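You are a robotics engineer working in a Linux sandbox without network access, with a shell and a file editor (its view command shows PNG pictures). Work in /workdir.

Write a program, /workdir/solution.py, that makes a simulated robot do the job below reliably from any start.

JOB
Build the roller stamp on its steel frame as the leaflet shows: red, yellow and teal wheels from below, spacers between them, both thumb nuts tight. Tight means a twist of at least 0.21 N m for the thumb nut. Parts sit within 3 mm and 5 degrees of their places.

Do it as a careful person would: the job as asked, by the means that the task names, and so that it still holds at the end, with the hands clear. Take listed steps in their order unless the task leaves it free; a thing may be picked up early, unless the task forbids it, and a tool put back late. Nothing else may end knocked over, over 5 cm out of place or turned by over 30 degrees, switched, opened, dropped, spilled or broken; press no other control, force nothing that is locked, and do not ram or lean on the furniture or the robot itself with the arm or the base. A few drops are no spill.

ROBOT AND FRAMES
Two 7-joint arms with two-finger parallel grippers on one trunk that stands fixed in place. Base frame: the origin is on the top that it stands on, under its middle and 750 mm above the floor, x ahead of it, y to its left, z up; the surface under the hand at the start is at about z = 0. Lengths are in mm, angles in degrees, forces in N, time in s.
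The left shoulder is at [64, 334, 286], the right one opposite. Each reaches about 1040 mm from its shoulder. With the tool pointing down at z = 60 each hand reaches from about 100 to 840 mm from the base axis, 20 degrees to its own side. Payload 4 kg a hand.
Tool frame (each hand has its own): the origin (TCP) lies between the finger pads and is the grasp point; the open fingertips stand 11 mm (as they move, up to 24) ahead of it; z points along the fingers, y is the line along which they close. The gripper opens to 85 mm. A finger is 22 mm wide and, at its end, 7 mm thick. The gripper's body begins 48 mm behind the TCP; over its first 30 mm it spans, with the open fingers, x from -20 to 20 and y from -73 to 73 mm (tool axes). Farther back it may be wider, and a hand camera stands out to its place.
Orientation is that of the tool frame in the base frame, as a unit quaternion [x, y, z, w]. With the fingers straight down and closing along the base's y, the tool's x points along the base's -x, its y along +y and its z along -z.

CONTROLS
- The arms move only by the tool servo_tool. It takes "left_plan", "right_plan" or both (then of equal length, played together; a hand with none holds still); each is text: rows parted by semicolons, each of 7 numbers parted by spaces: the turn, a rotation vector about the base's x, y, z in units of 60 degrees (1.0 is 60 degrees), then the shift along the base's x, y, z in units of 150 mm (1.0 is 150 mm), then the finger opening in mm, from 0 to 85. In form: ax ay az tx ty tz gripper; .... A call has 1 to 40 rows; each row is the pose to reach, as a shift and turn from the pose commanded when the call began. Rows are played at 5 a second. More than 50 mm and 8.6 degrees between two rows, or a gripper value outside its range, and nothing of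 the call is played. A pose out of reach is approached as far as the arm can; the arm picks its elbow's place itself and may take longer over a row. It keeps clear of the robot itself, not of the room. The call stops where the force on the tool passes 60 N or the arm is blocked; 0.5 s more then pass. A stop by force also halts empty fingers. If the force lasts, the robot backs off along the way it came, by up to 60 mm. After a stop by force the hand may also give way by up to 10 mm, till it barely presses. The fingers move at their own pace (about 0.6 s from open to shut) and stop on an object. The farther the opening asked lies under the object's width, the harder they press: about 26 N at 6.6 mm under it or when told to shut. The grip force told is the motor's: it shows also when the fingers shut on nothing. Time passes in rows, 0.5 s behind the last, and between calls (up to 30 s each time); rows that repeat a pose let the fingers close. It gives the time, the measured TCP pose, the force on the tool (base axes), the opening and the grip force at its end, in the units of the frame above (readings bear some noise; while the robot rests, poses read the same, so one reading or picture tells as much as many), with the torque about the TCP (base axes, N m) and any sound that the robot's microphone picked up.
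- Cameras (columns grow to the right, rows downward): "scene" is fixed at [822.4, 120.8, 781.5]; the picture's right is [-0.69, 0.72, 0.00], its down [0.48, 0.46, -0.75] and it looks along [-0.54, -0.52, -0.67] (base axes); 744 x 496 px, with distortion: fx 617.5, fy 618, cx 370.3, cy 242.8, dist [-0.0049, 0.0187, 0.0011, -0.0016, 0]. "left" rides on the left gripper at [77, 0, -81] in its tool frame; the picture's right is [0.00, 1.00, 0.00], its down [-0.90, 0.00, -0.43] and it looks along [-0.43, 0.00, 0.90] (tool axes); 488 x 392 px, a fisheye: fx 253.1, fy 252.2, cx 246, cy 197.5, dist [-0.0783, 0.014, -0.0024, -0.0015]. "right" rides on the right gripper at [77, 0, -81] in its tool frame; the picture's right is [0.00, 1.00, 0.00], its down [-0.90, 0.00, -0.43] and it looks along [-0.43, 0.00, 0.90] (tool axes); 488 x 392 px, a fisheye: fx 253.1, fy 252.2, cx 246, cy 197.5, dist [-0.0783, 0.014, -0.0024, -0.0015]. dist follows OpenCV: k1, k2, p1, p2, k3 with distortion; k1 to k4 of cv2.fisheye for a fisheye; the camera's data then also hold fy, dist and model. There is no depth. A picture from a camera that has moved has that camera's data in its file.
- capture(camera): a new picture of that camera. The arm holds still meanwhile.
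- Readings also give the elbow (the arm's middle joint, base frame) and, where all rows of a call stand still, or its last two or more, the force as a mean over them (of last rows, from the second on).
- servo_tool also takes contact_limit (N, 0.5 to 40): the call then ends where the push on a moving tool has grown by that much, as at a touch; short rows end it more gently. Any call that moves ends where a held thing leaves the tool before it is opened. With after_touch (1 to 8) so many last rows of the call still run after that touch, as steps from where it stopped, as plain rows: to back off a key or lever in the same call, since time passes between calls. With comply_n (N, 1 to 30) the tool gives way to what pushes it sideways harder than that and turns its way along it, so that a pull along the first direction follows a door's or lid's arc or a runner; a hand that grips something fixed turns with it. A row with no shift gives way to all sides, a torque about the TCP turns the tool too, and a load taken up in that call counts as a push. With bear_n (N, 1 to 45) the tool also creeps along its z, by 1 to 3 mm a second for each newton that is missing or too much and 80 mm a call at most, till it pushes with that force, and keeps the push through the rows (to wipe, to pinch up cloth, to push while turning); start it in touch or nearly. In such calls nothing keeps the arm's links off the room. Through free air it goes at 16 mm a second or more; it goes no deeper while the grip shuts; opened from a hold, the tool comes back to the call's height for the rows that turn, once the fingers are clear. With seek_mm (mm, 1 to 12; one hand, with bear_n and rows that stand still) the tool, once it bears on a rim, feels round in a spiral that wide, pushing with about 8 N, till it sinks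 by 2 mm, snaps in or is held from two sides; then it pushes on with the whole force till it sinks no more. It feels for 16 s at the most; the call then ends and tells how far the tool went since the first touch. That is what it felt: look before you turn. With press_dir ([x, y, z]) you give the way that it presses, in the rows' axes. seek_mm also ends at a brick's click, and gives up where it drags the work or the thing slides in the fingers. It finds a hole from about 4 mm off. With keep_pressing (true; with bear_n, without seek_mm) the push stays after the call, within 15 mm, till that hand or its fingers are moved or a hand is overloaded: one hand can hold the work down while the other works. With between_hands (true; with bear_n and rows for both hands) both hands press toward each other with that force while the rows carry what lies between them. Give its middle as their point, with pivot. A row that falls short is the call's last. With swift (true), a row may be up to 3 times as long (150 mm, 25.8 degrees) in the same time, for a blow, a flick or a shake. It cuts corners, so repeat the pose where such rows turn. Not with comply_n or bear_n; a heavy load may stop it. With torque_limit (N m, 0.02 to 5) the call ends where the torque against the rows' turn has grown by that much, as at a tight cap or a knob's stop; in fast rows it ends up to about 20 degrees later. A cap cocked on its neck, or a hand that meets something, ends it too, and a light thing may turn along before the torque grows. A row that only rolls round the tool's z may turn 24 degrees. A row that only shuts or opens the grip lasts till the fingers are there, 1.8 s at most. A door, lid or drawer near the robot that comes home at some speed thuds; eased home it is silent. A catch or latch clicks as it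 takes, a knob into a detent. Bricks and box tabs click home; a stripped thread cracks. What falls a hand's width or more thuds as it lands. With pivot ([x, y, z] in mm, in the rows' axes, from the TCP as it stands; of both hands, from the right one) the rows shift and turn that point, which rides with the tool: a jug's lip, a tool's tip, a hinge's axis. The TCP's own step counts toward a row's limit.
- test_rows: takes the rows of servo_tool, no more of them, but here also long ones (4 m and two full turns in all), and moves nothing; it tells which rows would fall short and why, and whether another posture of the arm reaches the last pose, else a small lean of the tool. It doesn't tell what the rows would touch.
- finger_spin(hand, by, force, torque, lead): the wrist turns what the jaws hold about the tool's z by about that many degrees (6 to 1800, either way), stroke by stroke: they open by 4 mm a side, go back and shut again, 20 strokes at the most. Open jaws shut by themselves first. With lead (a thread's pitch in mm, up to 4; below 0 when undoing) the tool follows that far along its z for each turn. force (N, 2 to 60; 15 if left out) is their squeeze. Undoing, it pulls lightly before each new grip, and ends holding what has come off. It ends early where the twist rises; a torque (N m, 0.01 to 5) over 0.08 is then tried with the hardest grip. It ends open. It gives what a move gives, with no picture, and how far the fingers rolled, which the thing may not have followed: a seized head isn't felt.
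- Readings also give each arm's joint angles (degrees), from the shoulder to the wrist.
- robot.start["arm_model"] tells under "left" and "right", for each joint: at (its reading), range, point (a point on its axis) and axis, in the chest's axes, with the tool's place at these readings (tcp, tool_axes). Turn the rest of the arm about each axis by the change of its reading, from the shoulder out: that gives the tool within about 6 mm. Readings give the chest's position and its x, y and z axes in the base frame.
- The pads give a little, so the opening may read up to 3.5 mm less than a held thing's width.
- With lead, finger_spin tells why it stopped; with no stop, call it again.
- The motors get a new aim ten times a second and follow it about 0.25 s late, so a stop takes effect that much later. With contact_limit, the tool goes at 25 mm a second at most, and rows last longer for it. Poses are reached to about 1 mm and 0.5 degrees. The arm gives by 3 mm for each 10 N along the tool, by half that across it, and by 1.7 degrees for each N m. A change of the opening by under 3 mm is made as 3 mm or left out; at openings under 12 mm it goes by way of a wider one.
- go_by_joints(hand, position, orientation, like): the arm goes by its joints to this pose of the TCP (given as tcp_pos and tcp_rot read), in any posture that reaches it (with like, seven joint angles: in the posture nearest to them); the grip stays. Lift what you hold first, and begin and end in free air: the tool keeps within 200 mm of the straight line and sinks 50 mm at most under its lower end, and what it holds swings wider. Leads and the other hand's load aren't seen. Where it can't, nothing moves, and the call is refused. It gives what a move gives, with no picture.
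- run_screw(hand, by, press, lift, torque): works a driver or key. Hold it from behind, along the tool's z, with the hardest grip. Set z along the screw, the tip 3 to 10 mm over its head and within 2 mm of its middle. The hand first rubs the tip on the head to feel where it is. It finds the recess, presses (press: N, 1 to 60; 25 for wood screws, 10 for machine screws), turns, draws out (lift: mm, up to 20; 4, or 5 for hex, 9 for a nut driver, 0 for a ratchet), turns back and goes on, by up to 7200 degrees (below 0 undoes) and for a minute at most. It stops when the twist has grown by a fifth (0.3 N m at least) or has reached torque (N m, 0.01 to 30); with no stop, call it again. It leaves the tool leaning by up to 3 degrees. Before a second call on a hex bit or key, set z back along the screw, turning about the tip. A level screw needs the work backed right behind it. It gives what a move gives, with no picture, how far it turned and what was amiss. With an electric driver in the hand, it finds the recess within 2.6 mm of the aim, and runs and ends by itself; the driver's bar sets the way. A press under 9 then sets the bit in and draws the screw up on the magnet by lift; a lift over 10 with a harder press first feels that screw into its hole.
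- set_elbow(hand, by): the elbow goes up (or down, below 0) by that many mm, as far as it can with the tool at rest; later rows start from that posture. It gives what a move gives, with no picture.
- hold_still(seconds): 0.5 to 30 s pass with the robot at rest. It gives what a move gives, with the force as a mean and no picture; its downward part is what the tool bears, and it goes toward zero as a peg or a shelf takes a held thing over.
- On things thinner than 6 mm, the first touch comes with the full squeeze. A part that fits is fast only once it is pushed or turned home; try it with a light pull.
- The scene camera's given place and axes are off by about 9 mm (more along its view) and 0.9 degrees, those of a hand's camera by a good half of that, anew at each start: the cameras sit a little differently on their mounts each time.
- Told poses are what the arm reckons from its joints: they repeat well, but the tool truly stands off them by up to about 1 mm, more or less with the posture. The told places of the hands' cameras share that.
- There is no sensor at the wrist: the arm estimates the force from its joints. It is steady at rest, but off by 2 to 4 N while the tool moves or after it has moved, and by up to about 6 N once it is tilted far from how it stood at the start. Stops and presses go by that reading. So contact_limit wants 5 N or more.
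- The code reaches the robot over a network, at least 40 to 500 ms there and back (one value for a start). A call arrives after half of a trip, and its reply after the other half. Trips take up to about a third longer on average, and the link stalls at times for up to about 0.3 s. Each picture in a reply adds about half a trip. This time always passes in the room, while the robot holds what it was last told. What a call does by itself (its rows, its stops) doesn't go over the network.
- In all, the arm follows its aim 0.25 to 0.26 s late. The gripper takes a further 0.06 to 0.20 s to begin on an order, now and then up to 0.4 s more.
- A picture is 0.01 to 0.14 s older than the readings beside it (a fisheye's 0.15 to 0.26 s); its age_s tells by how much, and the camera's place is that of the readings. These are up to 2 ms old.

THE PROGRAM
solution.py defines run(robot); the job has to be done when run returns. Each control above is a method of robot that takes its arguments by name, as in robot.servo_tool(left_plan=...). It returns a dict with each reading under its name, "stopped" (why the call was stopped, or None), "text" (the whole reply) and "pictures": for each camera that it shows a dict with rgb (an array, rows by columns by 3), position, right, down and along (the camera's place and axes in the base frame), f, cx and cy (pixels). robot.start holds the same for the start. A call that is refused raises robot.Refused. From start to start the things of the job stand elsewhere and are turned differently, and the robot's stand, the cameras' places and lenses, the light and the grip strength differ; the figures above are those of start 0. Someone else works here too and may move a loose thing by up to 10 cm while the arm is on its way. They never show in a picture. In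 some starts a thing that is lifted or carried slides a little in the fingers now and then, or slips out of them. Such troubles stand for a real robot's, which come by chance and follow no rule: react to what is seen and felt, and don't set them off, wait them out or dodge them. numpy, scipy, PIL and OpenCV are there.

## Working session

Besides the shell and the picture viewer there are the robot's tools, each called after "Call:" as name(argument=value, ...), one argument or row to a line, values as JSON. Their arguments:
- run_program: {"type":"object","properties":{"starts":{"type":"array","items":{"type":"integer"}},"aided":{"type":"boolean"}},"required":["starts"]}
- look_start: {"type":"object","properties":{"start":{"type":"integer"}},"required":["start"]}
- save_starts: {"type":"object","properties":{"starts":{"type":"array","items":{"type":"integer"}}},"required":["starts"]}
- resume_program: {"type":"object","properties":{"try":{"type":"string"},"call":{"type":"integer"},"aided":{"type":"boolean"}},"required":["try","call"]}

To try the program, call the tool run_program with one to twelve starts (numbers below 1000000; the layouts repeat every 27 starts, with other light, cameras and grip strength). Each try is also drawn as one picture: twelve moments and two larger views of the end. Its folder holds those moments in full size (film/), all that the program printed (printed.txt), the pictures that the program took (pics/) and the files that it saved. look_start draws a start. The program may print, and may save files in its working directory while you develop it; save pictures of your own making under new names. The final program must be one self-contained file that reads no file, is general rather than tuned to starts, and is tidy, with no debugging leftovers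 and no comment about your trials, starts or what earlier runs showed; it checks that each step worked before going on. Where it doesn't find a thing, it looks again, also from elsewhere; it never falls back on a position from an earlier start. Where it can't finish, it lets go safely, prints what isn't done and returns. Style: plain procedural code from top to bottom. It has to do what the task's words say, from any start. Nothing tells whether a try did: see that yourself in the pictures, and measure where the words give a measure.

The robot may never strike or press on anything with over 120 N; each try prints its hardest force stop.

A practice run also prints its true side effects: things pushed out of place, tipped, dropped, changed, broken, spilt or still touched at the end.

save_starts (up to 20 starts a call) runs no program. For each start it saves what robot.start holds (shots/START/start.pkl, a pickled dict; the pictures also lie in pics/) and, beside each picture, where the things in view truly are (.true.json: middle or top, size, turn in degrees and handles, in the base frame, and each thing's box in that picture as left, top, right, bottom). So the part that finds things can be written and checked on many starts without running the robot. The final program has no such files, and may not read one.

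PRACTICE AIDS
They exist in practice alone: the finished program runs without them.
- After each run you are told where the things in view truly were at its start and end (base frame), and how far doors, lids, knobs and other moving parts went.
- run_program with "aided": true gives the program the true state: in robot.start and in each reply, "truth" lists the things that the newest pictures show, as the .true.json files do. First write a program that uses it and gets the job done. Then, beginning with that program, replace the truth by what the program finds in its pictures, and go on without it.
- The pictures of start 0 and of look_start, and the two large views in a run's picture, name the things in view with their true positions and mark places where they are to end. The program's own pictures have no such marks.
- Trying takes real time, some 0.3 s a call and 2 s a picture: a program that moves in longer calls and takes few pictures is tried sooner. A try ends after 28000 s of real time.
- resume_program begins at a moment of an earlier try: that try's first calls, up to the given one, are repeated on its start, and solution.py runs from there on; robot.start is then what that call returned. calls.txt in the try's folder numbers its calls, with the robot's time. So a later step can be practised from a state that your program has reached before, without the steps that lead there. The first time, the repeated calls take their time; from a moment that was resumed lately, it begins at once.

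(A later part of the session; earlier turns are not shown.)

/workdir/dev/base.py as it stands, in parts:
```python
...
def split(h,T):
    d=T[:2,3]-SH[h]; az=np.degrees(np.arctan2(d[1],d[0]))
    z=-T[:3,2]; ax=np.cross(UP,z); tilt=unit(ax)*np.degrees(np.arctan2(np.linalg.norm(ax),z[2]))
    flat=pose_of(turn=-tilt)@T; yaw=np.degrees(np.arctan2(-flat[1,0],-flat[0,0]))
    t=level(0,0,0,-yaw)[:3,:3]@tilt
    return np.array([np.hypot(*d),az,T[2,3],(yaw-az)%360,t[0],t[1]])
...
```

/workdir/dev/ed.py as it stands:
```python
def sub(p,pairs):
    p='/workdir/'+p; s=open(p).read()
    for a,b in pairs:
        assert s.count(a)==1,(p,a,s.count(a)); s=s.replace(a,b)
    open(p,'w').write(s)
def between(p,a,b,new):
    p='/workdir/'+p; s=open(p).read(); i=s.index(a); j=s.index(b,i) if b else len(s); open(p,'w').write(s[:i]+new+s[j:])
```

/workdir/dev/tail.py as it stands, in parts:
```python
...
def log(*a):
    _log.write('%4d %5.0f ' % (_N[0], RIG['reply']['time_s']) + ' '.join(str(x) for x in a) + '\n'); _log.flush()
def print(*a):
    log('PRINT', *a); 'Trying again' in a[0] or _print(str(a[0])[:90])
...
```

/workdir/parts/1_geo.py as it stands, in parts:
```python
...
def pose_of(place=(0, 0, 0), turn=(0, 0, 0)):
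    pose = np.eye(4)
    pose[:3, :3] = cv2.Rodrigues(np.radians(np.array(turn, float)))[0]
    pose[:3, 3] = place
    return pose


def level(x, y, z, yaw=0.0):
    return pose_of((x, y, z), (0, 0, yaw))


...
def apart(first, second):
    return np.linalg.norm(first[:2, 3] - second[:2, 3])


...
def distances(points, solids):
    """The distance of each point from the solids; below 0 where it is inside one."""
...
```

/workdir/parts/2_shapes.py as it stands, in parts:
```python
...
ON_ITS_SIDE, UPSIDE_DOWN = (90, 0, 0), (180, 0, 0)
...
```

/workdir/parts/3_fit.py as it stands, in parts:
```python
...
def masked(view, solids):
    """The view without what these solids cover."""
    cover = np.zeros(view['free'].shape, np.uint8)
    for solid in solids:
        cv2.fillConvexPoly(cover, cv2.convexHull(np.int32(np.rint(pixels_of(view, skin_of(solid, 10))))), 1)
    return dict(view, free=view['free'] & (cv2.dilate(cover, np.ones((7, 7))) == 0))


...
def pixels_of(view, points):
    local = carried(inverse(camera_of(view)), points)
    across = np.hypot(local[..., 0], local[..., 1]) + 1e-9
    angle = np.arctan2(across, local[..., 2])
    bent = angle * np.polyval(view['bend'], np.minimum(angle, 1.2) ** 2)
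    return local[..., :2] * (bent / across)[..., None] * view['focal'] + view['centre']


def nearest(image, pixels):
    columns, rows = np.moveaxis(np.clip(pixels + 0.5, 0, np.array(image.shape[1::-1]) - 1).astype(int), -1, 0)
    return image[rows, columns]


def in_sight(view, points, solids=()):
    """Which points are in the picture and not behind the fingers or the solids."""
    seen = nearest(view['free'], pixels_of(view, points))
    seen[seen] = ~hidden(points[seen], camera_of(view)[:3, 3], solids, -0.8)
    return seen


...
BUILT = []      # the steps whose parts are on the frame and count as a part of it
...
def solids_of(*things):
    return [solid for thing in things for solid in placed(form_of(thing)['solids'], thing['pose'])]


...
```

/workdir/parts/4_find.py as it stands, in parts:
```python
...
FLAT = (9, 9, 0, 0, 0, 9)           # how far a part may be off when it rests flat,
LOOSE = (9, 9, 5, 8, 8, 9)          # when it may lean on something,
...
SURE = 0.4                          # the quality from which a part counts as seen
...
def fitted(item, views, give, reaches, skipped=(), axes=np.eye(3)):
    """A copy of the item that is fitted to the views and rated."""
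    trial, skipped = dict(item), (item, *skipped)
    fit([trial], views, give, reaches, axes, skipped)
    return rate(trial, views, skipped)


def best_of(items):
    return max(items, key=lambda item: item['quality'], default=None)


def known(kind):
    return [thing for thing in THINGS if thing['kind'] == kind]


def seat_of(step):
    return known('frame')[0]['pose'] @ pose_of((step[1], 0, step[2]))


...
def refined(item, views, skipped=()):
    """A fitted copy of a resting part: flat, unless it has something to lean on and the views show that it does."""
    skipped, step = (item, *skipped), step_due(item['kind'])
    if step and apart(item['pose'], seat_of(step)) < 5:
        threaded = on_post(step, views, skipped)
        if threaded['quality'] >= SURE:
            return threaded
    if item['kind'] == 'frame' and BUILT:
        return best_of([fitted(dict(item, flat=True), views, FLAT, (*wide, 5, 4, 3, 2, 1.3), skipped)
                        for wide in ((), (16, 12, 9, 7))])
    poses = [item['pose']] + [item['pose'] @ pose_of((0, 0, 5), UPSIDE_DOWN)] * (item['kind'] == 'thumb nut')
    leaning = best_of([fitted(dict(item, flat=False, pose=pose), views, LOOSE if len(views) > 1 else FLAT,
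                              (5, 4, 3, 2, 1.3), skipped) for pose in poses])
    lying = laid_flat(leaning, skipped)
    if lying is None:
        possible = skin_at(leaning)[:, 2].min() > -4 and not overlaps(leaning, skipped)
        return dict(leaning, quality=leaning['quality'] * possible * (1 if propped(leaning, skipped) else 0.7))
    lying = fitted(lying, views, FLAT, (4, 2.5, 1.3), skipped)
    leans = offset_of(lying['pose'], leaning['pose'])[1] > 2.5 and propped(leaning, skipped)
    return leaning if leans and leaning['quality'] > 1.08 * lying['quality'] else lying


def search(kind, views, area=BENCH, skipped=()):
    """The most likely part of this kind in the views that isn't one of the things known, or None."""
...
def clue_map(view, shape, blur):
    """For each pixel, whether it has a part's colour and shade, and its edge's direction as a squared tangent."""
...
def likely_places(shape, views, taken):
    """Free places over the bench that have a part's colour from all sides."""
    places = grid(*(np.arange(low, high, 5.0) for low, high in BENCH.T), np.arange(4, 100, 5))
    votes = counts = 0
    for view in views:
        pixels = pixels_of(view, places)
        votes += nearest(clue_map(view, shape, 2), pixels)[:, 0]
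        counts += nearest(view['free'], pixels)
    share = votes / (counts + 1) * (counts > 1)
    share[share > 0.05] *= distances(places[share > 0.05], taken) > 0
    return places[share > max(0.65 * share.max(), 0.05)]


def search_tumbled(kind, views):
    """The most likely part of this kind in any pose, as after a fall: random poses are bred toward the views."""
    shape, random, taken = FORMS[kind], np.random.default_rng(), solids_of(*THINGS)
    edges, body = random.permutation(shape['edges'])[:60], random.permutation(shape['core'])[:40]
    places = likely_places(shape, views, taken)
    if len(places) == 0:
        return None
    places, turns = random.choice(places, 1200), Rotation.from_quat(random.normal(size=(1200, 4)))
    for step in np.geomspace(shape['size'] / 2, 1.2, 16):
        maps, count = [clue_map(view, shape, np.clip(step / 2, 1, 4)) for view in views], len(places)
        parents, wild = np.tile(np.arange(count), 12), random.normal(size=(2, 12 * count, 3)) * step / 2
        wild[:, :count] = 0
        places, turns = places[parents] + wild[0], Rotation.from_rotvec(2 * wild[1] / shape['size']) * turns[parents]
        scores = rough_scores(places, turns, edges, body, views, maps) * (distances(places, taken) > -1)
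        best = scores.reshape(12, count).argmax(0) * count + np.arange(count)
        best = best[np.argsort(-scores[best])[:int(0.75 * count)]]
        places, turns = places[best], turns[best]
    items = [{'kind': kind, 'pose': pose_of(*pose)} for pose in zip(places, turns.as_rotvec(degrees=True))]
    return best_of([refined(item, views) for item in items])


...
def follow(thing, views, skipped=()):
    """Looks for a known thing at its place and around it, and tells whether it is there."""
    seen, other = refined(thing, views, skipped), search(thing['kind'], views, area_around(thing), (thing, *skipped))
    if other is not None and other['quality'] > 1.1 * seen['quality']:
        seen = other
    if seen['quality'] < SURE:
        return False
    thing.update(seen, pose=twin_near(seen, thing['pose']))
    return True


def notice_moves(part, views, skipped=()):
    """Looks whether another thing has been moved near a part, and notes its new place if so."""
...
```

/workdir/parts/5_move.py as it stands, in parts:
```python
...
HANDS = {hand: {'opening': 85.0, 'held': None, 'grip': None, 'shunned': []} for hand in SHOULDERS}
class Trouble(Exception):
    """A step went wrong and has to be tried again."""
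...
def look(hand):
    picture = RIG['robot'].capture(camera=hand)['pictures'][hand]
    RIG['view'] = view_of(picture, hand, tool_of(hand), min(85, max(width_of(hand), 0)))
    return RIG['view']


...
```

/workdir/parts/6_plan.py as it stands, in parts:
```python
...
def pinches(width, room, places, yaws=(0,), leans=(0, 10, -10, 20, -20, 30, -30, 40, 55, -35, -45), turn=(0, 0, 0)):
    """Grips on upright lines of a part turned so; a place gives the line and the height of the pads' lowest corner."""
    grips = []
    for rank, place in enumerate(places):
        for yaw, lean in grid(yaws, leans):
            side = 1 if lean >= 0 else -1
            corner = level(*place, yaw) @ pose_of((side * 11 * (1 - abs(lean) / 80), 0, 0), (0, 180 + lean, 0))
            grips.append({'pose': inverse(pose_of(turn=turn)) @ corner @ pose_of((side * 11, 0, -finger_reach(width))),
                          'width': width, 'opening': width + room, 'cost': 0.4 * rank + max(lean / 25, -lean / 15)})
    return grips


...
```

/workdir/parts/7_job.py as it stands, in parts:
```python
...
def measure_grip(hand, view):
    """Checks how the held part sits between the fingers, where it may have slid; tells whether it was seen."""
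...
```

```bash
cd /workdir; cat parts/7_job.py; cat dev/tail.py
```

```text
# ---------------------------------------------------------------- taking and placing parts

def let_go(hand):
    HANDS[hand]['held'] = None
    set_fingers(hand, min(85, width_of(hand) + 12))


def close_on(part, move):
    """Grips a part as planned; tells False if the plan doesn't hold, as when the part has been moved."""
    hand, grip = move['hand'], move['grip']
    make_ready(hand, grip['opening'])
    if not all(within_reach(hand, move[end] @ grip['pose'], loaded(grip, part)) for end in ('start', 'goal')):
        return False
    part['pose'] = move['start']
    swing(hand, part['pose'] @ grip['pose'])
    lowest = carried(part['pose'] @ grip['pose'], hand_skin(grip['opening']))[:, 2].min()
    for height in (skin_at(part)[:, 2].max() + 9 - lowest, 0):
        views = [look(hand)]
        if not follow(part, views):
            HANDS[hand]['shunned'].append(part['pose'] @ grip['pose'])
            raise Trouble(f"the {part['kind']} is not to be seen where it was")
        shift, turn = offset_of(part['pose'], move['start'])
        if shift > 5 or turn > 5 or notice_moves(part, views):
            return False
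        tool = part['pose'] @ grip['pose']
        settle(hand, raised(tool, tool_of(hand)[2, 3] - tool[2, 3]))
        if feel_to(hand, raised(tool, height), 8) > 2:
            raise Trouble(f"the hand met something on its way to the {part['kind']}")
    set_fingers(hand, 0)
    if abs(width_of(hand) - grip['width'] + 1) > 3:
        raise Trouble(f"the fingers missed the {part['kind']}")
    return True


def take(part, move):
    """Grips a part, sees how it sits between the fingers while it still rests, and lifts it."""
    hand = move['hand']
    if not close_on(part, move):
        return False
    fit([part], [look(hand)], FLAT, (6, 4, 2.5, 1.3))
    tool = tool_of(hand)
    HANDS[hand].update(held=part, grip=inverse(part['pose']) @ tool, origin=part['pose'])
    try:
        rise(hand)
    except Trouble:
        HANDS[hand]['shunned'].append(tool)
        if HANDS[hand]['held'] is not None:
            feel_to(hand, tool)
            let_go(hand)
        raise
    return True


def measure_grip(hand, view):
    """Checks how the held part sits between the fingers, where it may have slid; tells whether it was seen."""
    part, tool = HANDS[hand]['held'], tool_of(hand)
    axes = tool[:3, :3]
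    firm = fitted(part, [view], (6, 1, 0, 0, 0, 0), (4, 2.5, 1.3), axes=axes)
    if offset_of(firm['pose'], part['pose'])[0] < 1.4 and firm['match'] > 0.6 * part['match']:
        HANDS[hand]['grip'] = inverse((firm['pose'] + part['pose']) / 2) @ tool
        return True
    pads = tool @ pose_of((0, 0, finger_reach(width_of(hand)) - 6))
    in_pads = inverse(pads) @ part['pose']

    def refit(trial, reaches):
        trial = fitted(trial, [view], (6, 0, 6, 0, 9, 0), reaches, (part,), axes)
        slide = offset_of(trial['pose'] @ inverse(in_pads), raised(pads, -3))[0]
        return dict(trial, quality=trial['quality'] * np.interp(slide, (6, 14), (1, 0)))

    poses = [raised(pads @ pose_of((x, 0, 0), (0, pitch, 0)) @ in_pads, -drop)
             for x, drop, pitch in grid((-2, 2), (0, 4, 8), (-20, -10, 0, 10, 20))]
    slid = refit(best_of([refit(dict(part, pose=pose), (5, 3)) for pose in poses]), (3, 2, 1.3))
    seen = slid if slid['quality'] > 1.2 * firm['quality'] else firm
    if seen['quality'] > 0.7 * SURE:
        part.update(seen)
        HANDS[hand]['grip'] = inverse(seen['pose']) @ tool
    return seen['quality'] > 0.7 * SURE


def put_down(hand, goal):
    """Sets the held part on the table or a board."""
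    part = HANDS[hand]['held']
    swing(hand, goal @ HANDS[hand]['grip'])
    measure_grip(hand, look(hand))
    tool = goal @ HANDS[hand]['grip']
    swing(hand, tool)
    feel_to(hand, raised(tool, -1), 14)
    let_go(hand)
    part.update(pose=goal, flat=True)
    views = [look(hand)]
    rise(hand)
    if not follow(part, views + [look(hand)]):
        raise Trouble(f"the {part['kind']} did not stay where it was put")


def lookouts(hand, tool, frame):
    """Two poses near the given one, well apart, that show much of the frame and keep the load off the table's edge."""
    bulk, here, options = bulk_of(hand), tool_of(hand), []
    for angle, distance in grid(np.arange(0, 360, 30), (35, 55)):
        pose = aloft(shifted(tool, distance * heading(angle)), bulk)
        if ease_of(hand, pose) > 0:
            view = dict(RIG['view'], told=pose @ inverse(here) @ RIG['view']['told'])
            load = placed(form_of(HANDS[hand]['held'])['solids'], pose @ inverse(HANDS[hand]['grip']))
            points = visible_edges(view, frame, load)[0]
            steep = unit(camera_of(view)[:3, 3] - points)[:, 2]
            safety = min(1, 1 - distance * heading(angle)[0] / 80)
            options.append((safety * np.sum(steep ** 2 * (1 + points[:, 2] / 20)), len(options), pose))
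    poses = [pose for _, _, pose in sorted(options, reverse=True)] or [tool]
    return [pose for pose in poses if apart(pose, poses[0]) > 55][:1] + poses[:1]


def work_down(hand, goal):
    """Leads a held part down its post, and wiggles it where it catches on the step below the thread."""
    for _ in range(3):
        if tool_of(hand)[2, 3] > goal[2, 3] + 1:
            glide(hand, goal, step=5, contact_limit=12)
        if tool_of(hand)[2, 3] < goal[2, 3] + 1.3:
            return
        pressing = raised(goal, max(0, tool_of(hand)[2, 3] - goal[2, 3] - 2.5))
        ring = [turned(shifted(pressing, nudge), nudge[1] * UP) for nudge in circle(1.7, count=8)]
        play(hand, [pressing] + ring + ring[:1] + [pressing] * 2)


def thread_on(hand, step, twin, spread):
    """Brings the held part over its post and down it as far as the hand may go; tells whether it went on."""
    part, frame = HANDS[hand]['held'], known('frame')[0]
    views, seen = [], False
    for pose in lookouts(hand, seat_of(step) @ twin @ HANDS[hand]['grip'], frame):
        swing(hand, pose)
        view = look(hand)
        seen |= measure_grip(hand, view)
        views.append(masked(view, solids_of(part)))
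    if not seen or not follow(frame, views, (part,)):
        raise Trouble(f'the {step[0]} or the frame is not to be seen')
    notice_moves(frame, views, (part,))
    seat = seat_of(step) @ twin
    tool = seat @ HANDS[hand]['grip']
    height = release_height(tool, width_of(hand), part, 15)
    if height is None or ease_of(hand, tool) < -0.2:
        raise Trouble(f'the {step[0]} sits badly in the fingers')
    travel = step[3] - skin_at(part, seat)[:, 2].min()
    swing(hand, tool)
    for nudge in [0 * UP, *circle(spread, count=6)]:
        entry = shifted(tool, nudge + travel * UP)
        settle(hand, raised(entry, 4))
        glide(hand, raised(entry, -min(10, travel - height)), step=2, contact_limit=5)
        if entry[2, 3] - tool_of(hand)[2, 3] > min(6, travel - height - 2):
            work_down(hand, shifted(tool, nudge + height * UP))
            return True
    return False


def mount(part, move, step):
    """Puts a held part on its post and looks where it has come to rest."""
    hand, frame = move['hand'], known('frame')[0]
    twin = inverse(seat_of(step)) @ move['goal']
    if not any(thread_on(hand, step, twin, spread) for spread in (1.6, 1.1, 2.4)):
        raise Trouble(f'the {step[0]} does not go onto its post')
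    let_go(hand)
    part.update(pose=seat_of(step), flat=True)
    views = [look(hand)]
    rise(hand)
    views.append(look(hand))
    follow(frame, views)
    if not follow(part, views):
        raise Trouble(f'the {step[0]} is not to be seen on its post')


def look_for(kinds):
    """Surveys the bench, from other sides each time, while something of these kinds is missing."""
    for round_number in range(3):
        if set(kinds) & set(missing()):
            survey(round_number)
    return True


def find(kind):
    if not known(kind):
        look_for([kind])
    if not known(kind):
        raise Impasse(f'there is no {kind} to be seen')
    return known(kind)


def push_free(part):
    """Slides a part that no hand can take out into the open, and looks where it has got to."""
    push = push_aside(part)
    if push is None:
        raise Trouble(f"no hand can take the {part['kind']}")
    hand, start, end = push
    make_ready(hand, 0)
    swing(hand, start)
    if feel_to(hand, start) > 2:
        raise Trouble(f"the hand met something on its way to the {part['kind']}")
    glide(hand, end, step=5, contact_limit=15)
    glide(hand, shifted(tool_of(hand), 4 * unit((start - end)[:3, 3])))
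    forget(part)
    look_around(end[:3, 3] + 30 * unit((end - start)[:3, 3]))


def set_aside(part, final=None):
    """Stands a part on a free spot, or else first clears away a part that hinders taking it, or pushes it free."""
    move = move_aside(part, list(ways_to_pick(part, part['pose'])), final)
    if move is not None:
        if take(part, move):
            put_down(move['hand'], move['goal'])
        return
    for other in sorted(neighbours(part), key=lambda other: apart(other['pose'], part['pose'])):
        if other['kind'] in GRIPS and other['kind'] != 'frame' and any(ways_to_pick(part, part['pose'], (other,))):
            move = move_aside(other, list(ways_to_pick(other, other['pose'])))
            if move is not None and take(other, move):
                return put_down(move['hand'], move['goal'])
    push_free(part)


def empty_hands():
    """Sets down or lets go what the hands hold, and raises them."""
    for hand in ('right', 'left'):
        state, part = HANDS[hand], HANDS[hand]['held']
        if part is not None:
            rise(hand)
            grip = {'pose': state['grip'], 'width': int(width_of(hand)), 'cost': 0}
            move = move_aside(part, [{'hand': hand, 'grip': grip, 'cost': 0}])
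            put_down(hand, move['goal'] if move else state['origin'])
        elif state['opening'] == 0:
            let_go(hand)
        rise(hand)


def recover():
    """Empties the hands and looks at the place where the work went wrong."""
    place = min((tool_of(hand)[:3, 3] for hand in HANDS), key=lambda point: point[2])
    empty_hands()
    RIG['overhead'] = OVERHEAD + 40
    look_around(place)


def work_at(task, *arguments):
    """Repeats a task till it tells that it is done, recovering from what goes wrong."""
    upset, patience = False, 40
    while patience > 0:
        patience -= 1
        try:
            if upset:
                recover()
            upset = False
            RIG['overhead'] = max([OVERHEAD] + [skin_at(thing)[:, 2].max() + 9 for thing in THINGS])
            if task(*arguments):
                return
        except Trouble as trouble:
            print('Trying again:', trouble)
            upset, patience = True, patience - 2
    raise Impasse('it keeps going wrong')


# ---------------------------------------------------------------- the job

def prepare_site():
    """Clears room in reach of both hands and stands the frame there."""
    frame = find('frame')[0]
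    RIG['site'] = site = choose_site()
    for blocker in in_the_way(site):
        if blocker['kind'] in GRIPS:
            step = next(step for step in STEPS if step[0] == blocker['kind'])
            set_aside(blocker, site @ pose_of((step[1], 0, step[2])))
            return False
    shift, turn = offset_of(frame['pose'], site)
    if shift < 12 and turn < 8:
        return True
    picks = list(ways_to_pick(frame, frame['pose']))
    for share in (1, 0.6):
        move = best_move(frame, picks, turned(site, (1 - share) * turn_between(site, frame['pose'])), 1)
        if move is not None:
            if take(frame, move):
                put_down(move['hand'], move['goal'])
            return False
    set_aside(frame)
    return False


def seated(part, step):
    seat = seat_of(step)
    pose = twin_near(part, seat)
    turn = turn_between(seat, pose)
    square = np.hypot(*turn[:2]) < (4 if form_of(part)['round'] else 1.8) and abs(turn[2]) < 4
    return square and apart(pose, seat) < 2.5 and -4 < pose[2, 3] - seat[2, 3] < 3


def add_part(step):
    """Brings the step's part onto the frame, by way of a free spot where one grip can't do it."""
    find('frame')
    part = min(find(step[0]), key=lambda part: apart(part['pose'], seat_of(step)))
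    if seated(part, step):
        forget(part)
        BUILT.append(list(step))
        FORMS['frame'] = assembly_form(BUILT)
        return True
    move = move_home(part, part['pose'], seat_of(step)) if part['flat'] else None
    if move is None:
        set_aside(part, seat_of(step))
    elif take(part, move):
        mount(part, move, step)
    return False


def see_nut(step, views):
    """Measures where a nut is on its post."""
    if not follow(known('frame')[0], views):
        raise Trouble('the stamp is not where it was')
    FORMS['frame'] = assembly_form([other for other in BUILT if other is not step])
    nut = on_post((*step[:2], NUT_HOME, step[3]), views)
    if nut['quality'] >= SURE:
        step[2] = nut['pose'][2, 3]
    FORMS['frame'] = assembly_form(BUILT)
    if nut['quality'] < SURE:
        raise Trouble('a thumb nut is not to be seen on its post')
    return nut['pose'][:3, 3]


def screw_down(step, twists):
    """Spins a nut with the right hand till it is down on the cheek plate and has taken the first of the twists."""
    grip, views = GRIPS['thumb nut'][0], []
    unwind('right')
    set_fingers('right', grip['opening'])
    for _ in range(8):
        bearing = posture_of('right', down(seat_of(step)[:3, 3], 0))[0]
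        swing('right', level(*seat_of(step)[:3, 3], bearing + 312) @ raised(grip['pose'], 15))
        place = see_nut(step, views + [look('right')])
        tool = level(*place[:2], max(step[2], NUT_HOME) + 1, bearing + 312) @ grip['pose']
        settle('right', raised(tool, 18))
        if feel_to('right', tool, 8) > 2:
            raise Trouble('the hand met something on its way to a thumb nut')
        settle('right', tool)
        home = step[2] < NUT_HOME + 1.5
        stopped = control('finger_spin', hand='right', by=400 if home else 1800, lead=PITCH, torque=twists[0]) or ''
        HANDS['right']['opening'] = width_of('right')
        set_fingers('right', grip['opening'])
        views = [look('right')]
        rise('right')
        if 'torque asked for' in stopped:
            see_nut(step, views + [look('right')])
            if step[2] < NUT_HOME + 1.5:
                return
        elif 'strokes slip' in stopped and len(twists) > 1:
            twists.pop(0)
    raise Trouble('a thumb nut does not come tight')


def tighten_nuts(twists):
    """Holds the stamp by its handle with the left hand and tightens both nuts, then each of them once more."""
    frame = find('frame')[0]
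    others = solids_of(*all_but(frame))
    holds = [grip for grip in HOLDS if room_at(frame['pose'] @ grip['pose'], grip['opening'], others) > 3]
    if not holds:
        raise Trouble('the left hand has no room to hold the handle')
    if not close_on(frame, {'hand': 'left', 'grip': holds[0], 'start': frame['pose'], 'goal': frame['pose']}):
        return False
    for step in BUILT[-2:] * 2:
        screw_down(step, twists)
    park('right')
    set_fingers('left', holds[0]['opening'])
    park('left')
    return True


def withdraw():
    """Sets down what the hands hold and takes them away from the work."""
    try:
        empty_hands()
        for hand in HANDS:
            park(hand)
    except Trouble as trouble:
        print('The hands could not be taken away:', trouble)


def run(robot):
    RIG.update(robot=robot, reply=robot.start, overhead=OVERHEAD)
    to_do = [('find the parts', look_for, KIT), ('stand the frame in reach of both hands', prepare_site),
             *[('put on the ' + step[0], add_part, step) for step in STEPS],
             ('tighten the thumb nuts', tighten_nuts, list(TWISTS))]
    try:
        while to_do:
            work_at(*to_do[0][1:])
            to_do.pop(0)
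        print('The roller stamp is built and both thumb nuts are tight.')
    except Impasse as impasse:
        print(f'Giving up, as {impasse}. Not done:', ', '.join(task[0] for task in to_do))
    withdraw()


# ======== development only
import time as _time, pickle as _pickle
_log = open('log.txt', 'w'); _T0 = _time.time(); _TRUTH = {}
np.set_printoptions(suppress=True, linewidth=220, precision=1)
_print = print
def log(*a):
    _log.write('%4d %5.0f ' % (_N[0], RIG['reply']['time_s']) + ' '.join(str(x) for x in a) + '\n'); _log.flush()
def print(*a):
    log('PRINT', *a); 'Trying again' in a[0] or _print(str(a[0])[:90])
_N = [0]
def yaw_of(pose):
    return np.degrees(np.arctan2(pose[1, 0], pose[0, 0]))
def tilt_of(pose):
    return np.degrees(np.arccos(min(1, abs(pose[2, 2]))))
_TRUE={'frame':'roller frame','red wheel':'red pattern','yellow wheel':'yellow pattern','teal wheel':'teal pattern','blue wheel':'blue pattern','spacer':'spacer','ink roller':'ink roller','handle':'roller handle','cheek plate':'cheek plate','thumb nut':'thumb nut','board':' board','rails':'zzz'}
def _err(item):
    c = carried(item['pose'], {'frame': (0, 0, 39), 'handle': (39, 0, 0)}.get(item['kind'], (0, 0, 0)))
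    ts = [t for t in _TRUTH.get('now', []) if _TRUE[item['kind']] in t['name'] and 'centre' in t]
    if not ts: return ''
    t = min(ts, key=lambda t: np.linalg.norm(c - t['centre'])); e = c - t['centre']
    dy = wrapped(yaw_of(item['pose']) - t.get('yaw', 0)) if item['kind'] in ('frame', 'handle', 'cheek plate') else 0
    return 'ERR %s dyaw %.1f tilt %.0f/%s' % (e.round(1), dy, tilt_of(item['pose']), t.get('tilt'))
def _d(item):
    return '%s %s yaw %.1f tilt %.1f q %.2f m %.2f n %d %s' % (item['kind'], item['pose'][:3, 3].round(1), yaw_of(item['pose']), tilt_of(item['pose']), item.get('quality', 0), item.get('match', 0), item.get('shown', 0), '' if item.get('flat') else 'LEANS')
class _Spy:
    def __init__(self, robot): self._r = robot; self.start = robot.start; self.Refused = robot.Refused
    def __getattr__(self, name):
        def call(**kw):
            r = getattr(self._r, name)(**kw); _N[0] += 1
            if name == 'capture':
                if 'truth' in r: _TRUTH['now'] = r['truth']
            elif name != 'test_rows':
                h = kw.get('hand') or ('left' if 'left_plan' in kw else 'right')
                extra = [l for l in r['text'].split('\n') if not l.startswith(('left_', 'right_', 'chest', 'time_s', 'head pan', 'left joints', 'right joints', 'stopped'))]
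                if r['stopped'] or extra or name != 'servo_tool' or _VERBOSE:
                    log('   .', name, h, {k: v for k, v in kw.items() if 'plan' not in k and k != 'hand'}, r[h + '_tcp_pos'], 'F', r[h + '_force'], 'w', r[h + '_width'], 'Q', np.round(r[h + '_joint angles']).astype(int).tolist(), (r['stopped'] or '')[:90].replace('the force on the tool changed', 'touch'), ' | '.join(extra)[:200])
            return r
        return call
_VERBOSE = False
def _wrap(name, before=None, after=None):
    f = globals()[name]
    def g(*a, **k):
        if before: before(*a, **k)
        t = _time.process_time(); r = f(*a, **k); t = _time.process_time() - t
        if after: after(r, *a, **k)
        if t > 8: log('   slow', name, round(t))
        return r
    globals()[name] = g
def _mv(m):
    if not m: return None
    return '%s cost %.2f grip %.2f w %d pick %s place %s at %s' % (m['hand'], m['cost'], m['grip']['cost'], m['grip']['width'], posture_of(m['hand'], m['start'] @ m['grip']['pose']).round(0) if 'start' in m else '', posture_of(m['hand'], m['goal'] @ m['grip']['pose']).round(0), m['goal'][:3, 3].round(0))
_wrap('follow', after=lambda r, t, v, *a: log('  follow', r, len(v), _d(t), _err(t)))
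_wrap('take', before=lambda p, m: log('TAKE', p['kind'], _mv(m)), after=lambda r, p, m: log('  took', r, width_of(m['hand']), (inverse(HANDS[m['hand']]['grip'])[:3, 3] - inverse(m['grip']['pose'])[:3, 3]).round(1) if r else ''))
_wrap('measure_grip', before=lambda h, v: _TRUTH.update(grip=HANDS[h]['grip']), after=lambda r, h, v: log('  grip', r, (inverse(HANDS[h]['grip'])[:3, 3] - inverse(_TRUTH['grip'])[:3, 3]).round(1), turn_between(inverse(_TRUTH['grip']), inverse(HANDS[h]['grip'])).round(1), _err(HANDS[h]['held'])))
_wrap('thread_on', after=lambda r, h, s, t, *a: log('  thread', r, HANDS[h]['held']['pose'][:3, 3].round(1), 'seat', seat_of(s)[:3, 3].round(1)))
_wrap('put_down', before=lambda h, g: log('PUT', h, g[:3, 3].round(0), round(yaw_of(g))))
_wrap('survey', after=lambda r, *a: (log('SURVEY missing', missing(), [round(float(b['match']), 2) for b in BOARDS], [np.r_[MOUNTS[h][:3, 3], turn_between(np.eye(4), MOUNTS[h])].round(1).tolist() for h in MOUNTS]), [log('     ', _d(t)) for t in THINGS if t['kind'] != 'rails' and (t['quality'] < 0.52 or not t['flat'])]))
_wrap('look_around', before=lambda p: log('AROUND', np.round(p)), after=lambda r, p: log('  missing', missing()))
_wrap('choose_site', after=lambda r: log('SITE', r[:3, 3], round(yaw_of(r))))
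_wrap('within_reach', after=lambda r, h, t, b: r or log('  UNREACHABLE', h, t[:3, 3].round(), posture_of(h, t).round()))
_wrap('see_nut', after=lambda r, s, v: log('  nut', s[1], r.round(1), 'post', seat_of(s)[:2, 3].round(1), _err({'kind': 'thumb nut', 'pose': pose_of(r)})))
def _firm(h, v):
    p = HANDS[h]['held']; f = fitted(p, [v], (6, 1, 0, 0, 0, 0), (4, 2.5, 1.3), axes=tool_of(h)[:3, :3]); log('  firm %.2f m %.2f / %.2f' % (offset_of(f['pose'], p['pose'])[0], f['match'], p['match']))
_wrap('measure_grip', before=_firm)
_wrap('notice_moves', after=lambda r, p, v, *a: r and log('  NOTICED', [(t['kind'], _err(t)) for t in neighbours(p) if t['kind'] != 'rails']))
_wrap('work_down', before=lambda h, g: _TRUTH.update(n=_N[0]), after=lambda r, h, g: log('  worked', _N[0] - _TRUTH['n'], round(tool_of(h)[2, 3] - g[2, 3], 1)))
_wrap('push_aside', after=lambda r, p: log('PUSH', p['kind'], r and (r[0], r[1][:3, 3].round(), r[2][:3, 3].round())))
_wrap('move_aside'); _wrap('best_move')
def _save(tag):
    _pickle.dump(dict(THINGS=THINGS, BOARDS=BOARDS, BUILT=BUILT, MOUNTS=MOUNTS, HANDS=HANDS, frame=FORMS['frame'], site=RIG.get('site'), reply={k: v for k, v in RIG['reply'].items() if k != 'pictures'}), open('state_%03d.pkl' % _N[0], 'wb'))
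_wrap('work_at', before=lambda t, *a: (log('==== WORK', t.__name__, str(a)[:40]), _save(t.__name__)))
_wrap('look', after=lambda r, h: _save('look'))
_CH = {'left': -1, 'done': Counter()}
def _arm(r, p, m):
    if '_CHAOS' not in globals() or not r: return
    rnd = _CH.setdefault('rnd', np.random.default_rng(int(abs(RIG['robot'].start['left_tcp_pos'][0]) * 10 + abs(RIG['robot'].start['pictures']['scene']['position'][0]) * 1000) + _CHAOS.get('seed', 0)))
    key = (p['kind'], len(BUILT)); _CH['left'] = -1
    if _CH['done'][key] or rnd.random() > _CHAOS.get(p['kind'], _CHAOS['*']): return
    _CH['done'][key] += 1; _CH['left'] = int(rnd.choice(4, p=_CHAOS['where']))
    if _CH['left'] == 0: _drop(m['hand'])
def _drop(h):
    p = HANDS[h]['held']; log('DROP', p['kind'], _CH['left'], p['pose'][:3, 3].round()); _CH['left'] = -1
    HANDS[h]['opening'] = min(85, max(width_of(h) + 5, 15)); control('servo_tool', **plan_of(h, [tool_of(h)]))
    HANDS[h]['opening'] = 0; control('servo_tool', **plan_of(h, [tool_of(h)]))
    forget(p); HANDS[h]['held'] = None
    raise Trouble('a part slipped out of the fingers')
_wrap('take', after=_arm)
_swing = swing
def swing(h, goal):
    if HANDS[h]['held'] is not None and _CH['left'] == 1:
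        poses = path_to(h, goal)[:22]; k = int(_CH['rnd'].random() * len(poses)); rows = plan_of(h, poses[:k + 4])[h + '_plan'].split(';')
        rows = [r if i < k else r.rsplit(' ', 1)[0] + ' %.1f' % min(85, width_of(h) + 5) for i, r in enumerate(rows)]
        control('servo_tool', **{h + '_plan': ';'.join(rows)}); _drop(h)
    _swing(h, goal)
    if HANDS[h]['held'] is not None and _CH['left'] > 1:
        if _CH['left'] == 2 or _CH.get('second'): _CH['second'] = False; _drop(h)
        _CH['second'] = True
_wrap('search_tumbled', after=lambda r, k, v: log('  tumbled', r and _d(r), r and _err(r)))
_run = run
def run(robot):
    try:
        if '_RESUME' in globals():
            import base64, zlib
            s = _pickle.loads(zlib.decompress(base64.b64decode(_RESUME)))
            THINGS[:] = s['THINGS']; BOARDS[:] = s['BOARDS']; BUILT[:] = s['BUILT']; MOUNTS.update(s['MOUNTS']); HANDS.update(s['HANDS']); FORMS['frame'] = assembly_form(BUILT); _N[0] = _CALL
            if s['site'] is not None: RIG['site'] = s['site']
            w = work_at; skip = [(2 + len(BUILT)) if s['site'] is not None else 1]
            def later(*a):
                skip[0] -= 1
                if skip[0] < 0: w(*a)
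            globals()['work_at'] = later
        _run(_Spy(robot))
    except Exception:
        import traceback; log(traceback.format_exc()); _print(traceback.format_exc()[-300:])
    log('END real', round(_time.time() - _T0), 'cpu', round(_time.process_time()))
```

```bash
cd /workdir; cp -r parts dev/old/parts_030; cat > /tmp/e1.py <<'EOF'
exec(open('/workdir/dev/ed.py').read())
sub('parts/4_find.py', [
("""    poses = [item['pose']] + [item['pose'] @ pose_of((0, 0, 5), UPSIDE_DOWN)] * (item['kind'] == 'thumb nut')
    leaning = best_of([fitted(dict(item, flat=False, pose=pose), views, LOOSE if len(views) > 1 else FLAT,
                              (5, 4, 3, 2, 1.3), skipped) for pose in poses])
""", """    give, flipped = LOOSE if len(views) > 1 else FLAT, item['pose'] @ pose_of((0, 0, 5), UPSIDE_DOWN)
    leaning = best_of([fitted(dict(item, flat=False, pose=pose), views, give, (5, 4, 3, 2, 1.3), skipped)
                       for pose in [item['pose']] + [flipped] * (item['kind'] == 'thumb nut' and give is LOOSE)])
"""),
("""    if other is not None and other['quality'] > 1.1 * seen['quality']:
        seen = other
""", """    if other is not None and other['quality'] > 1.1 * seen['quality']:
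        in_doubt = len(views) == 1 and thing['kind'] == 'thumb nut' and apart(other['pose'], seen['pose']) < 6
        seen = seen if in_doubt and seen['quality'] >= SURE else other      # one view can't tell a nut's side
"""),
("""    votes = counts = 0
    for view in views:
        pixels = pixels_of(view, places)
        votes += nearest(clue_map(view, shape, 2), pixels)[:, 0]
        counts += nearest(view['free'], pixels)
    share = votes / (counts + 1) * (counts > 1)
    share[share > 0.05] *= distances(places[share > 0.05], taken) > 0
    return places[share > max(0.65 * share.max(), 0.05)]
""", """    votes = np.array([nearest(clue_map(view, shape, 2), pixels_of(view, places))[:, 0] for view in views])
    hinted = np.sum(votes > 0.1, 0) > 1
    seen = np.array([in_sight(view, places[hinted], taken) for view in views])
    share = np.sum(votes[:, hinted] * seen, 0) / (seen.sum(0) + 1) * (seen.sum(0) > 1)
    return places[hinted][share > max(0.65 * share.max(initial=0), 0.05)]
"""),
("""    places = likely_places(shape, views, taken)
    if len(places) == 0:
""", """    alike = [{'kind': kind, 'pose': seat_of(step)} for step in BUILT if step[0] == kind and known('frame')]
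    views = [masked(view, solids_of(*known(kind), *alike)) for view in views]
    places = likely_places(shape, views, taken)
    if len(places) == 0:
"""),
])
sub('parts/6_plan.py', [
("""            side = 1 if lean >= 0 else -1
            corner = level(*place, yaw) @ pose_of((side * 11 * (1 - abs(lean) / 80), 0, 0), (0, 180 + lean, 0))
""", """            side, angle = 1 if lean >= 0 else -1, np.radians(max(abs(lean), 1))
            beside = side * min(11 * np.cos(angle), 5 / np.tan(2 * angle))      # puts most of the line on the pad
            corner = level(*place, yaw) @ pose_of((beside, 0, 0), (0, 180 + lean, 0))
"""),
])
sub('parts/7_job.py', [
("""    measure_grip(hand, look(hand))
    tool = goal @ HANDS[hand]['grip']
""", """    view = look(hand)
    measure_grip(hand, view)
    if notice_moves(part, [masked(view, solids_of(part))]):
        raise Trouble(f"something has been moved near the place for the {part['kind']}")
    tool = goal @ HANDS[hand]['grip']
"""),
("""    follow(frame, views)
    if not follow(part, views):
""", """    if step[0] != 'cheek plate':        # the plate hides the frame from above
        follow(frame, views)
    if not follow(part, views):
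"""),
])
EOF
python3 /tmp/e1.py; dev/mk; ls runs | tail -15; cat dev/t18.py; cat dev/ev
python3 - <<'EOF'
import re,glob,numpy as np
# frame shift across the plate's threading
out=[]
for f in sorted(glob.glob('/workdir/runs/02[5-9]*/log.txt')+glob.glob('/workdir/runs/030*/log.txt')):
    L=open(f).read().split('\n'); on=False; last=None; after=False
    for l in L:
        if '==== WORK' in l: on='cheek plate' in l
        if not on: continue
        m=re.search(r'follow True \d frame \[([^\]]*)\] yaw (\S+)',l)
        if m:
            p=np.array(m.group(1).split(),float)
            if after: out.append((round(float(np.hypot(*(p-last[0])[:2])),1), round(float(m.group(2))-last[1],1))); after=False
            last=(p,float(m.group(2)))
        if 'thread True' in l: after=True
print(sorted(out))
EOF
```

```text
029_start63
029_start64
029_start65
030_start66
030_start67
030_start68
030_start69
030_start70
030_start71
030_start72
030_start73
030_start74
030_start75
030_start76
030_start77
import os; os.environ['OMP_NUM_THREADS']=os.environ['OPENBLAS_NUM_THREADS']='1'
exec(open('/workdir/dev/off.py').read())
# dev/t18.py mode kinds RUNGLOB...: search for each dropped part in the look-around after the drop (mode: tumbled | stock)
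import re; from multiprocessing import Pool
cv2.setNumThreads(1)
mode,kinds=sys.argv[1:3]; cases=[]
for g in sys.argv[3:]:
  for run in sorted(glob.glob('runs/'+g)):
    L=open(run+'/log.txt').read().split('\n'); kind=None; slip=False
    for l in L:
        m=re.match(r'.*TAKE (.*) (left|right) cost',l)
        if m: kind=m.group(1)
        if 'slipped out' in l: slip=True
        if '  missing' in l and 'SURVEY' not in l and slip:
            slip=False
            if kinds=='all' or any(k in kind for k in kinds.split(',')): cases.append((run,int(l.split()[0]),kind))
def one(c):
    run,n,kind=c
    caps=[int(l.split()[0]) for l in open(run+'/calls.txt') if l.split()[-1]=='capture']; ns=[c for c in caps if c<=n][-3:]
    s=restore(run,ns[-1]); views=[viewat(run,c) for c in ns]; t=time.time()
    if kind not in missing(): return c,None,None,0
    if mode=='tumbled': it=search_tumbled(kind,views)
    else:
        old=list(THINGS); take_stock(views); it=next((t for t in known(kind) if not any(t is o for o in old)),None)
    return c,it,it and error(it,s['reply']['truth']),time.time()-t
with Pool(int(os.cpu_count())) as p: R=p.map(one,cases,1)
ok=0; qs=[]
for (run,n,kind),it,e,t in R:
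    good=e is not None and np.linalg.norm(e[:3])<3 and abs(e[4])<8 and it['quality']>=SURE and (abs(e[3])<5 or kind=='cheek plate'); ok+=good
    if good: qs.append(it['quality'])
    else: print(run[5:],n,kind,it and 'q %.2f at %s'%(it['quality'],it['pose'][:3,3].round()),e.round() if e is not None else None)
print(ok,'of',len(R),'time %.1f'%np.mean([r[3] for r in R]),'q',np.percentile(qs,[0,5,25,50]))
#!/usr/bin/env python3
# dev/ev RUN... : one line of notable events per run
import sys,re,numpy as np
for run in sys.argv[1:]:
    out=[];cur=''
    for l in open('/workdir/runs/%s/log.txt'%run):
        w=l.split()
        if len(w)<3: continue
        n=w[0]
        if w[2]=='TAKE':
            cur=re.match(r'.*TAKE (.*) (left|right) cost (\S+)',l); c=float(cur.group(3)); cur=cur.group(1).split()[-1 if 'wheel' not in cur.group(1) else 0]+cur.group(2)[0].upper()
            if c>6: out.append('%s:%s cost%.1f'%(n,cur,c))
        elif w[2]=='DROP': out.append('%s:DROP%s'%(n,re.search(r' (\d) \[',l[12:]).group(1)))
        elif w[2]=='tumbled' and w[3]!='None': out.append('%s:tumbled %s'%(n,re.search(r'tilt \S+ q \S+',l).group(0)))
        elif w[2]=='PUT': out.append('%s:put %s'%(n,cur))
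        elif w[2]=='grip':
            a=re.findall(r'\[([^\]]*)\]',l); s,t=[np.array(x.split(),float) for x in a[:2]]
            e=np.array(a[2].split(),float) if len(a)>2 else np.zeros(3)
            if w[3]!='True': out.append('%s:LOST %s'%(n,cur))
            elif np.linalg.norm(s)>1.6 or np.linalg.norm(t)>2: out.append('%s:slid %s %.1f/%.1f/%.0f°'%(n,cur,s[0],s[2],t[1]))
            if np.linalg.norm(e)>3 and w[3]=='True': out.append('%s:GRIPERR %s'%(n,e))
        elif w[2]=='thread' and w[3]=='False': out.append('%s:NOTHREAD %s'%(n,cur))
        elif w[2]=='took' and w[3]=='False': out.append('%s:replan %s'%(n,cur))
        elif w[2] in('PUSH','NOTICED','UNREACHABLE'): out.append('%s:%s'%(n,w[2]))
        elif w[2]=='SURVEY' and ('missing []' not in l or n!='22'): out.append('%s:SURVEY %s'%(n,re.search(r'\[[^\]]*\]',l).group(0)))
        elif w[2]=='follow' and 'ERR' in l and w[3]=='True':
            e=np.array(re.search(r'ERR \[([^\]]*)\]',l).group(1).split(),float)
            if np.linalg.norm(e)>3.2 and 'frame' not in l or np.linalg.norm(e)>5: out.append('%s:ERR %s %s'%(n,w[5],e))
        elif w[2]=='PRINT' and 'built' not in l: out.append('%s:!%s(%s)'%(n,' '.join(w[3:]).replace('Trying again: ','').replace('a part slipped out of the fingers','slip')[:70],cur))
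        elif 'hardest' in l and 'hardest' not in ' '.join(out): out.append('%s:%s'%(n,l[l.index('hardest'):].strip()))
        elif w[2]=='END': out.append(' '.join(w[3:]))
        elif 'Traceback' in l: out.append('CRASH')
    l='; '.join(out); l=re.sub(r'; \d+:!slip\((\w+)\)',r'(\1)',l); l=re.sub(r'!Giving up, as (.*?)\. Not done[^;]*',r'GAVE UP \1',l).replace('is not to be seen where it was','unseen')
    out=[];seen={}
    for x in l.split('; '):
        k=re.sub(r'[\d. -]+','',x); seen[k]=seen.get(k,0)+1
        if 'DROP' in x or seen[k]<=2: out.append(x)
    l='; '.join(out); l=re.sub(r'\d+:DROP\d\(\w+\); (?=\d+:DROP|real)','.',l)
    print(run.split('start')[1],'|',l)
[(0.1, -0.1), (0.1, 0.1), (0.1, 0.1), (0.1, 0.3), (0.1, 0.4), (0.2, -0.3), (0.2, 0.0), (0.2, 0.0), (0.2, 0.1), (0.3, -0.2), (0.3, 0.0), (0.3, 0.1), (0.3, 0.1), (0.3, 0.2), (0.3, 0.3), (0.4, -0.4), (0.4, -0.3), (0.4, 0.0), (0.5, 0.1), (0.5, 0.2), (0.5, 0.4), (0.6, -0.2), (0.6, 0.1), (0.6, 0.4), (0.7, -0.6), (0.7, -0.2), (0.7, 0.1), (0.8, 0.2), (0.8, 0.4), (0.8, 0.6), (1.0, -0.5), (1.2, -0.9), (1.3, -0.3), (1.3, 0.9), (1.4, 0.5), (1.5, -0.2), (1.9, -0.5), (37.2, 2.2)]
```

```bash
cd /workdir; (python3 dev/t18.py stock nut,spacer '029*' '030*' > /tmp/t18.out 2>&1 &) ; dev/mk; tail -3 solution.py
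```

```text
    except Exception:
        import traceback; log(traceback.format_exc()); _print(traceback.format_exc()[-300:])
    log('END real', round(_time.time() - _T0), 'cpu', round(_time.process_time()))
```

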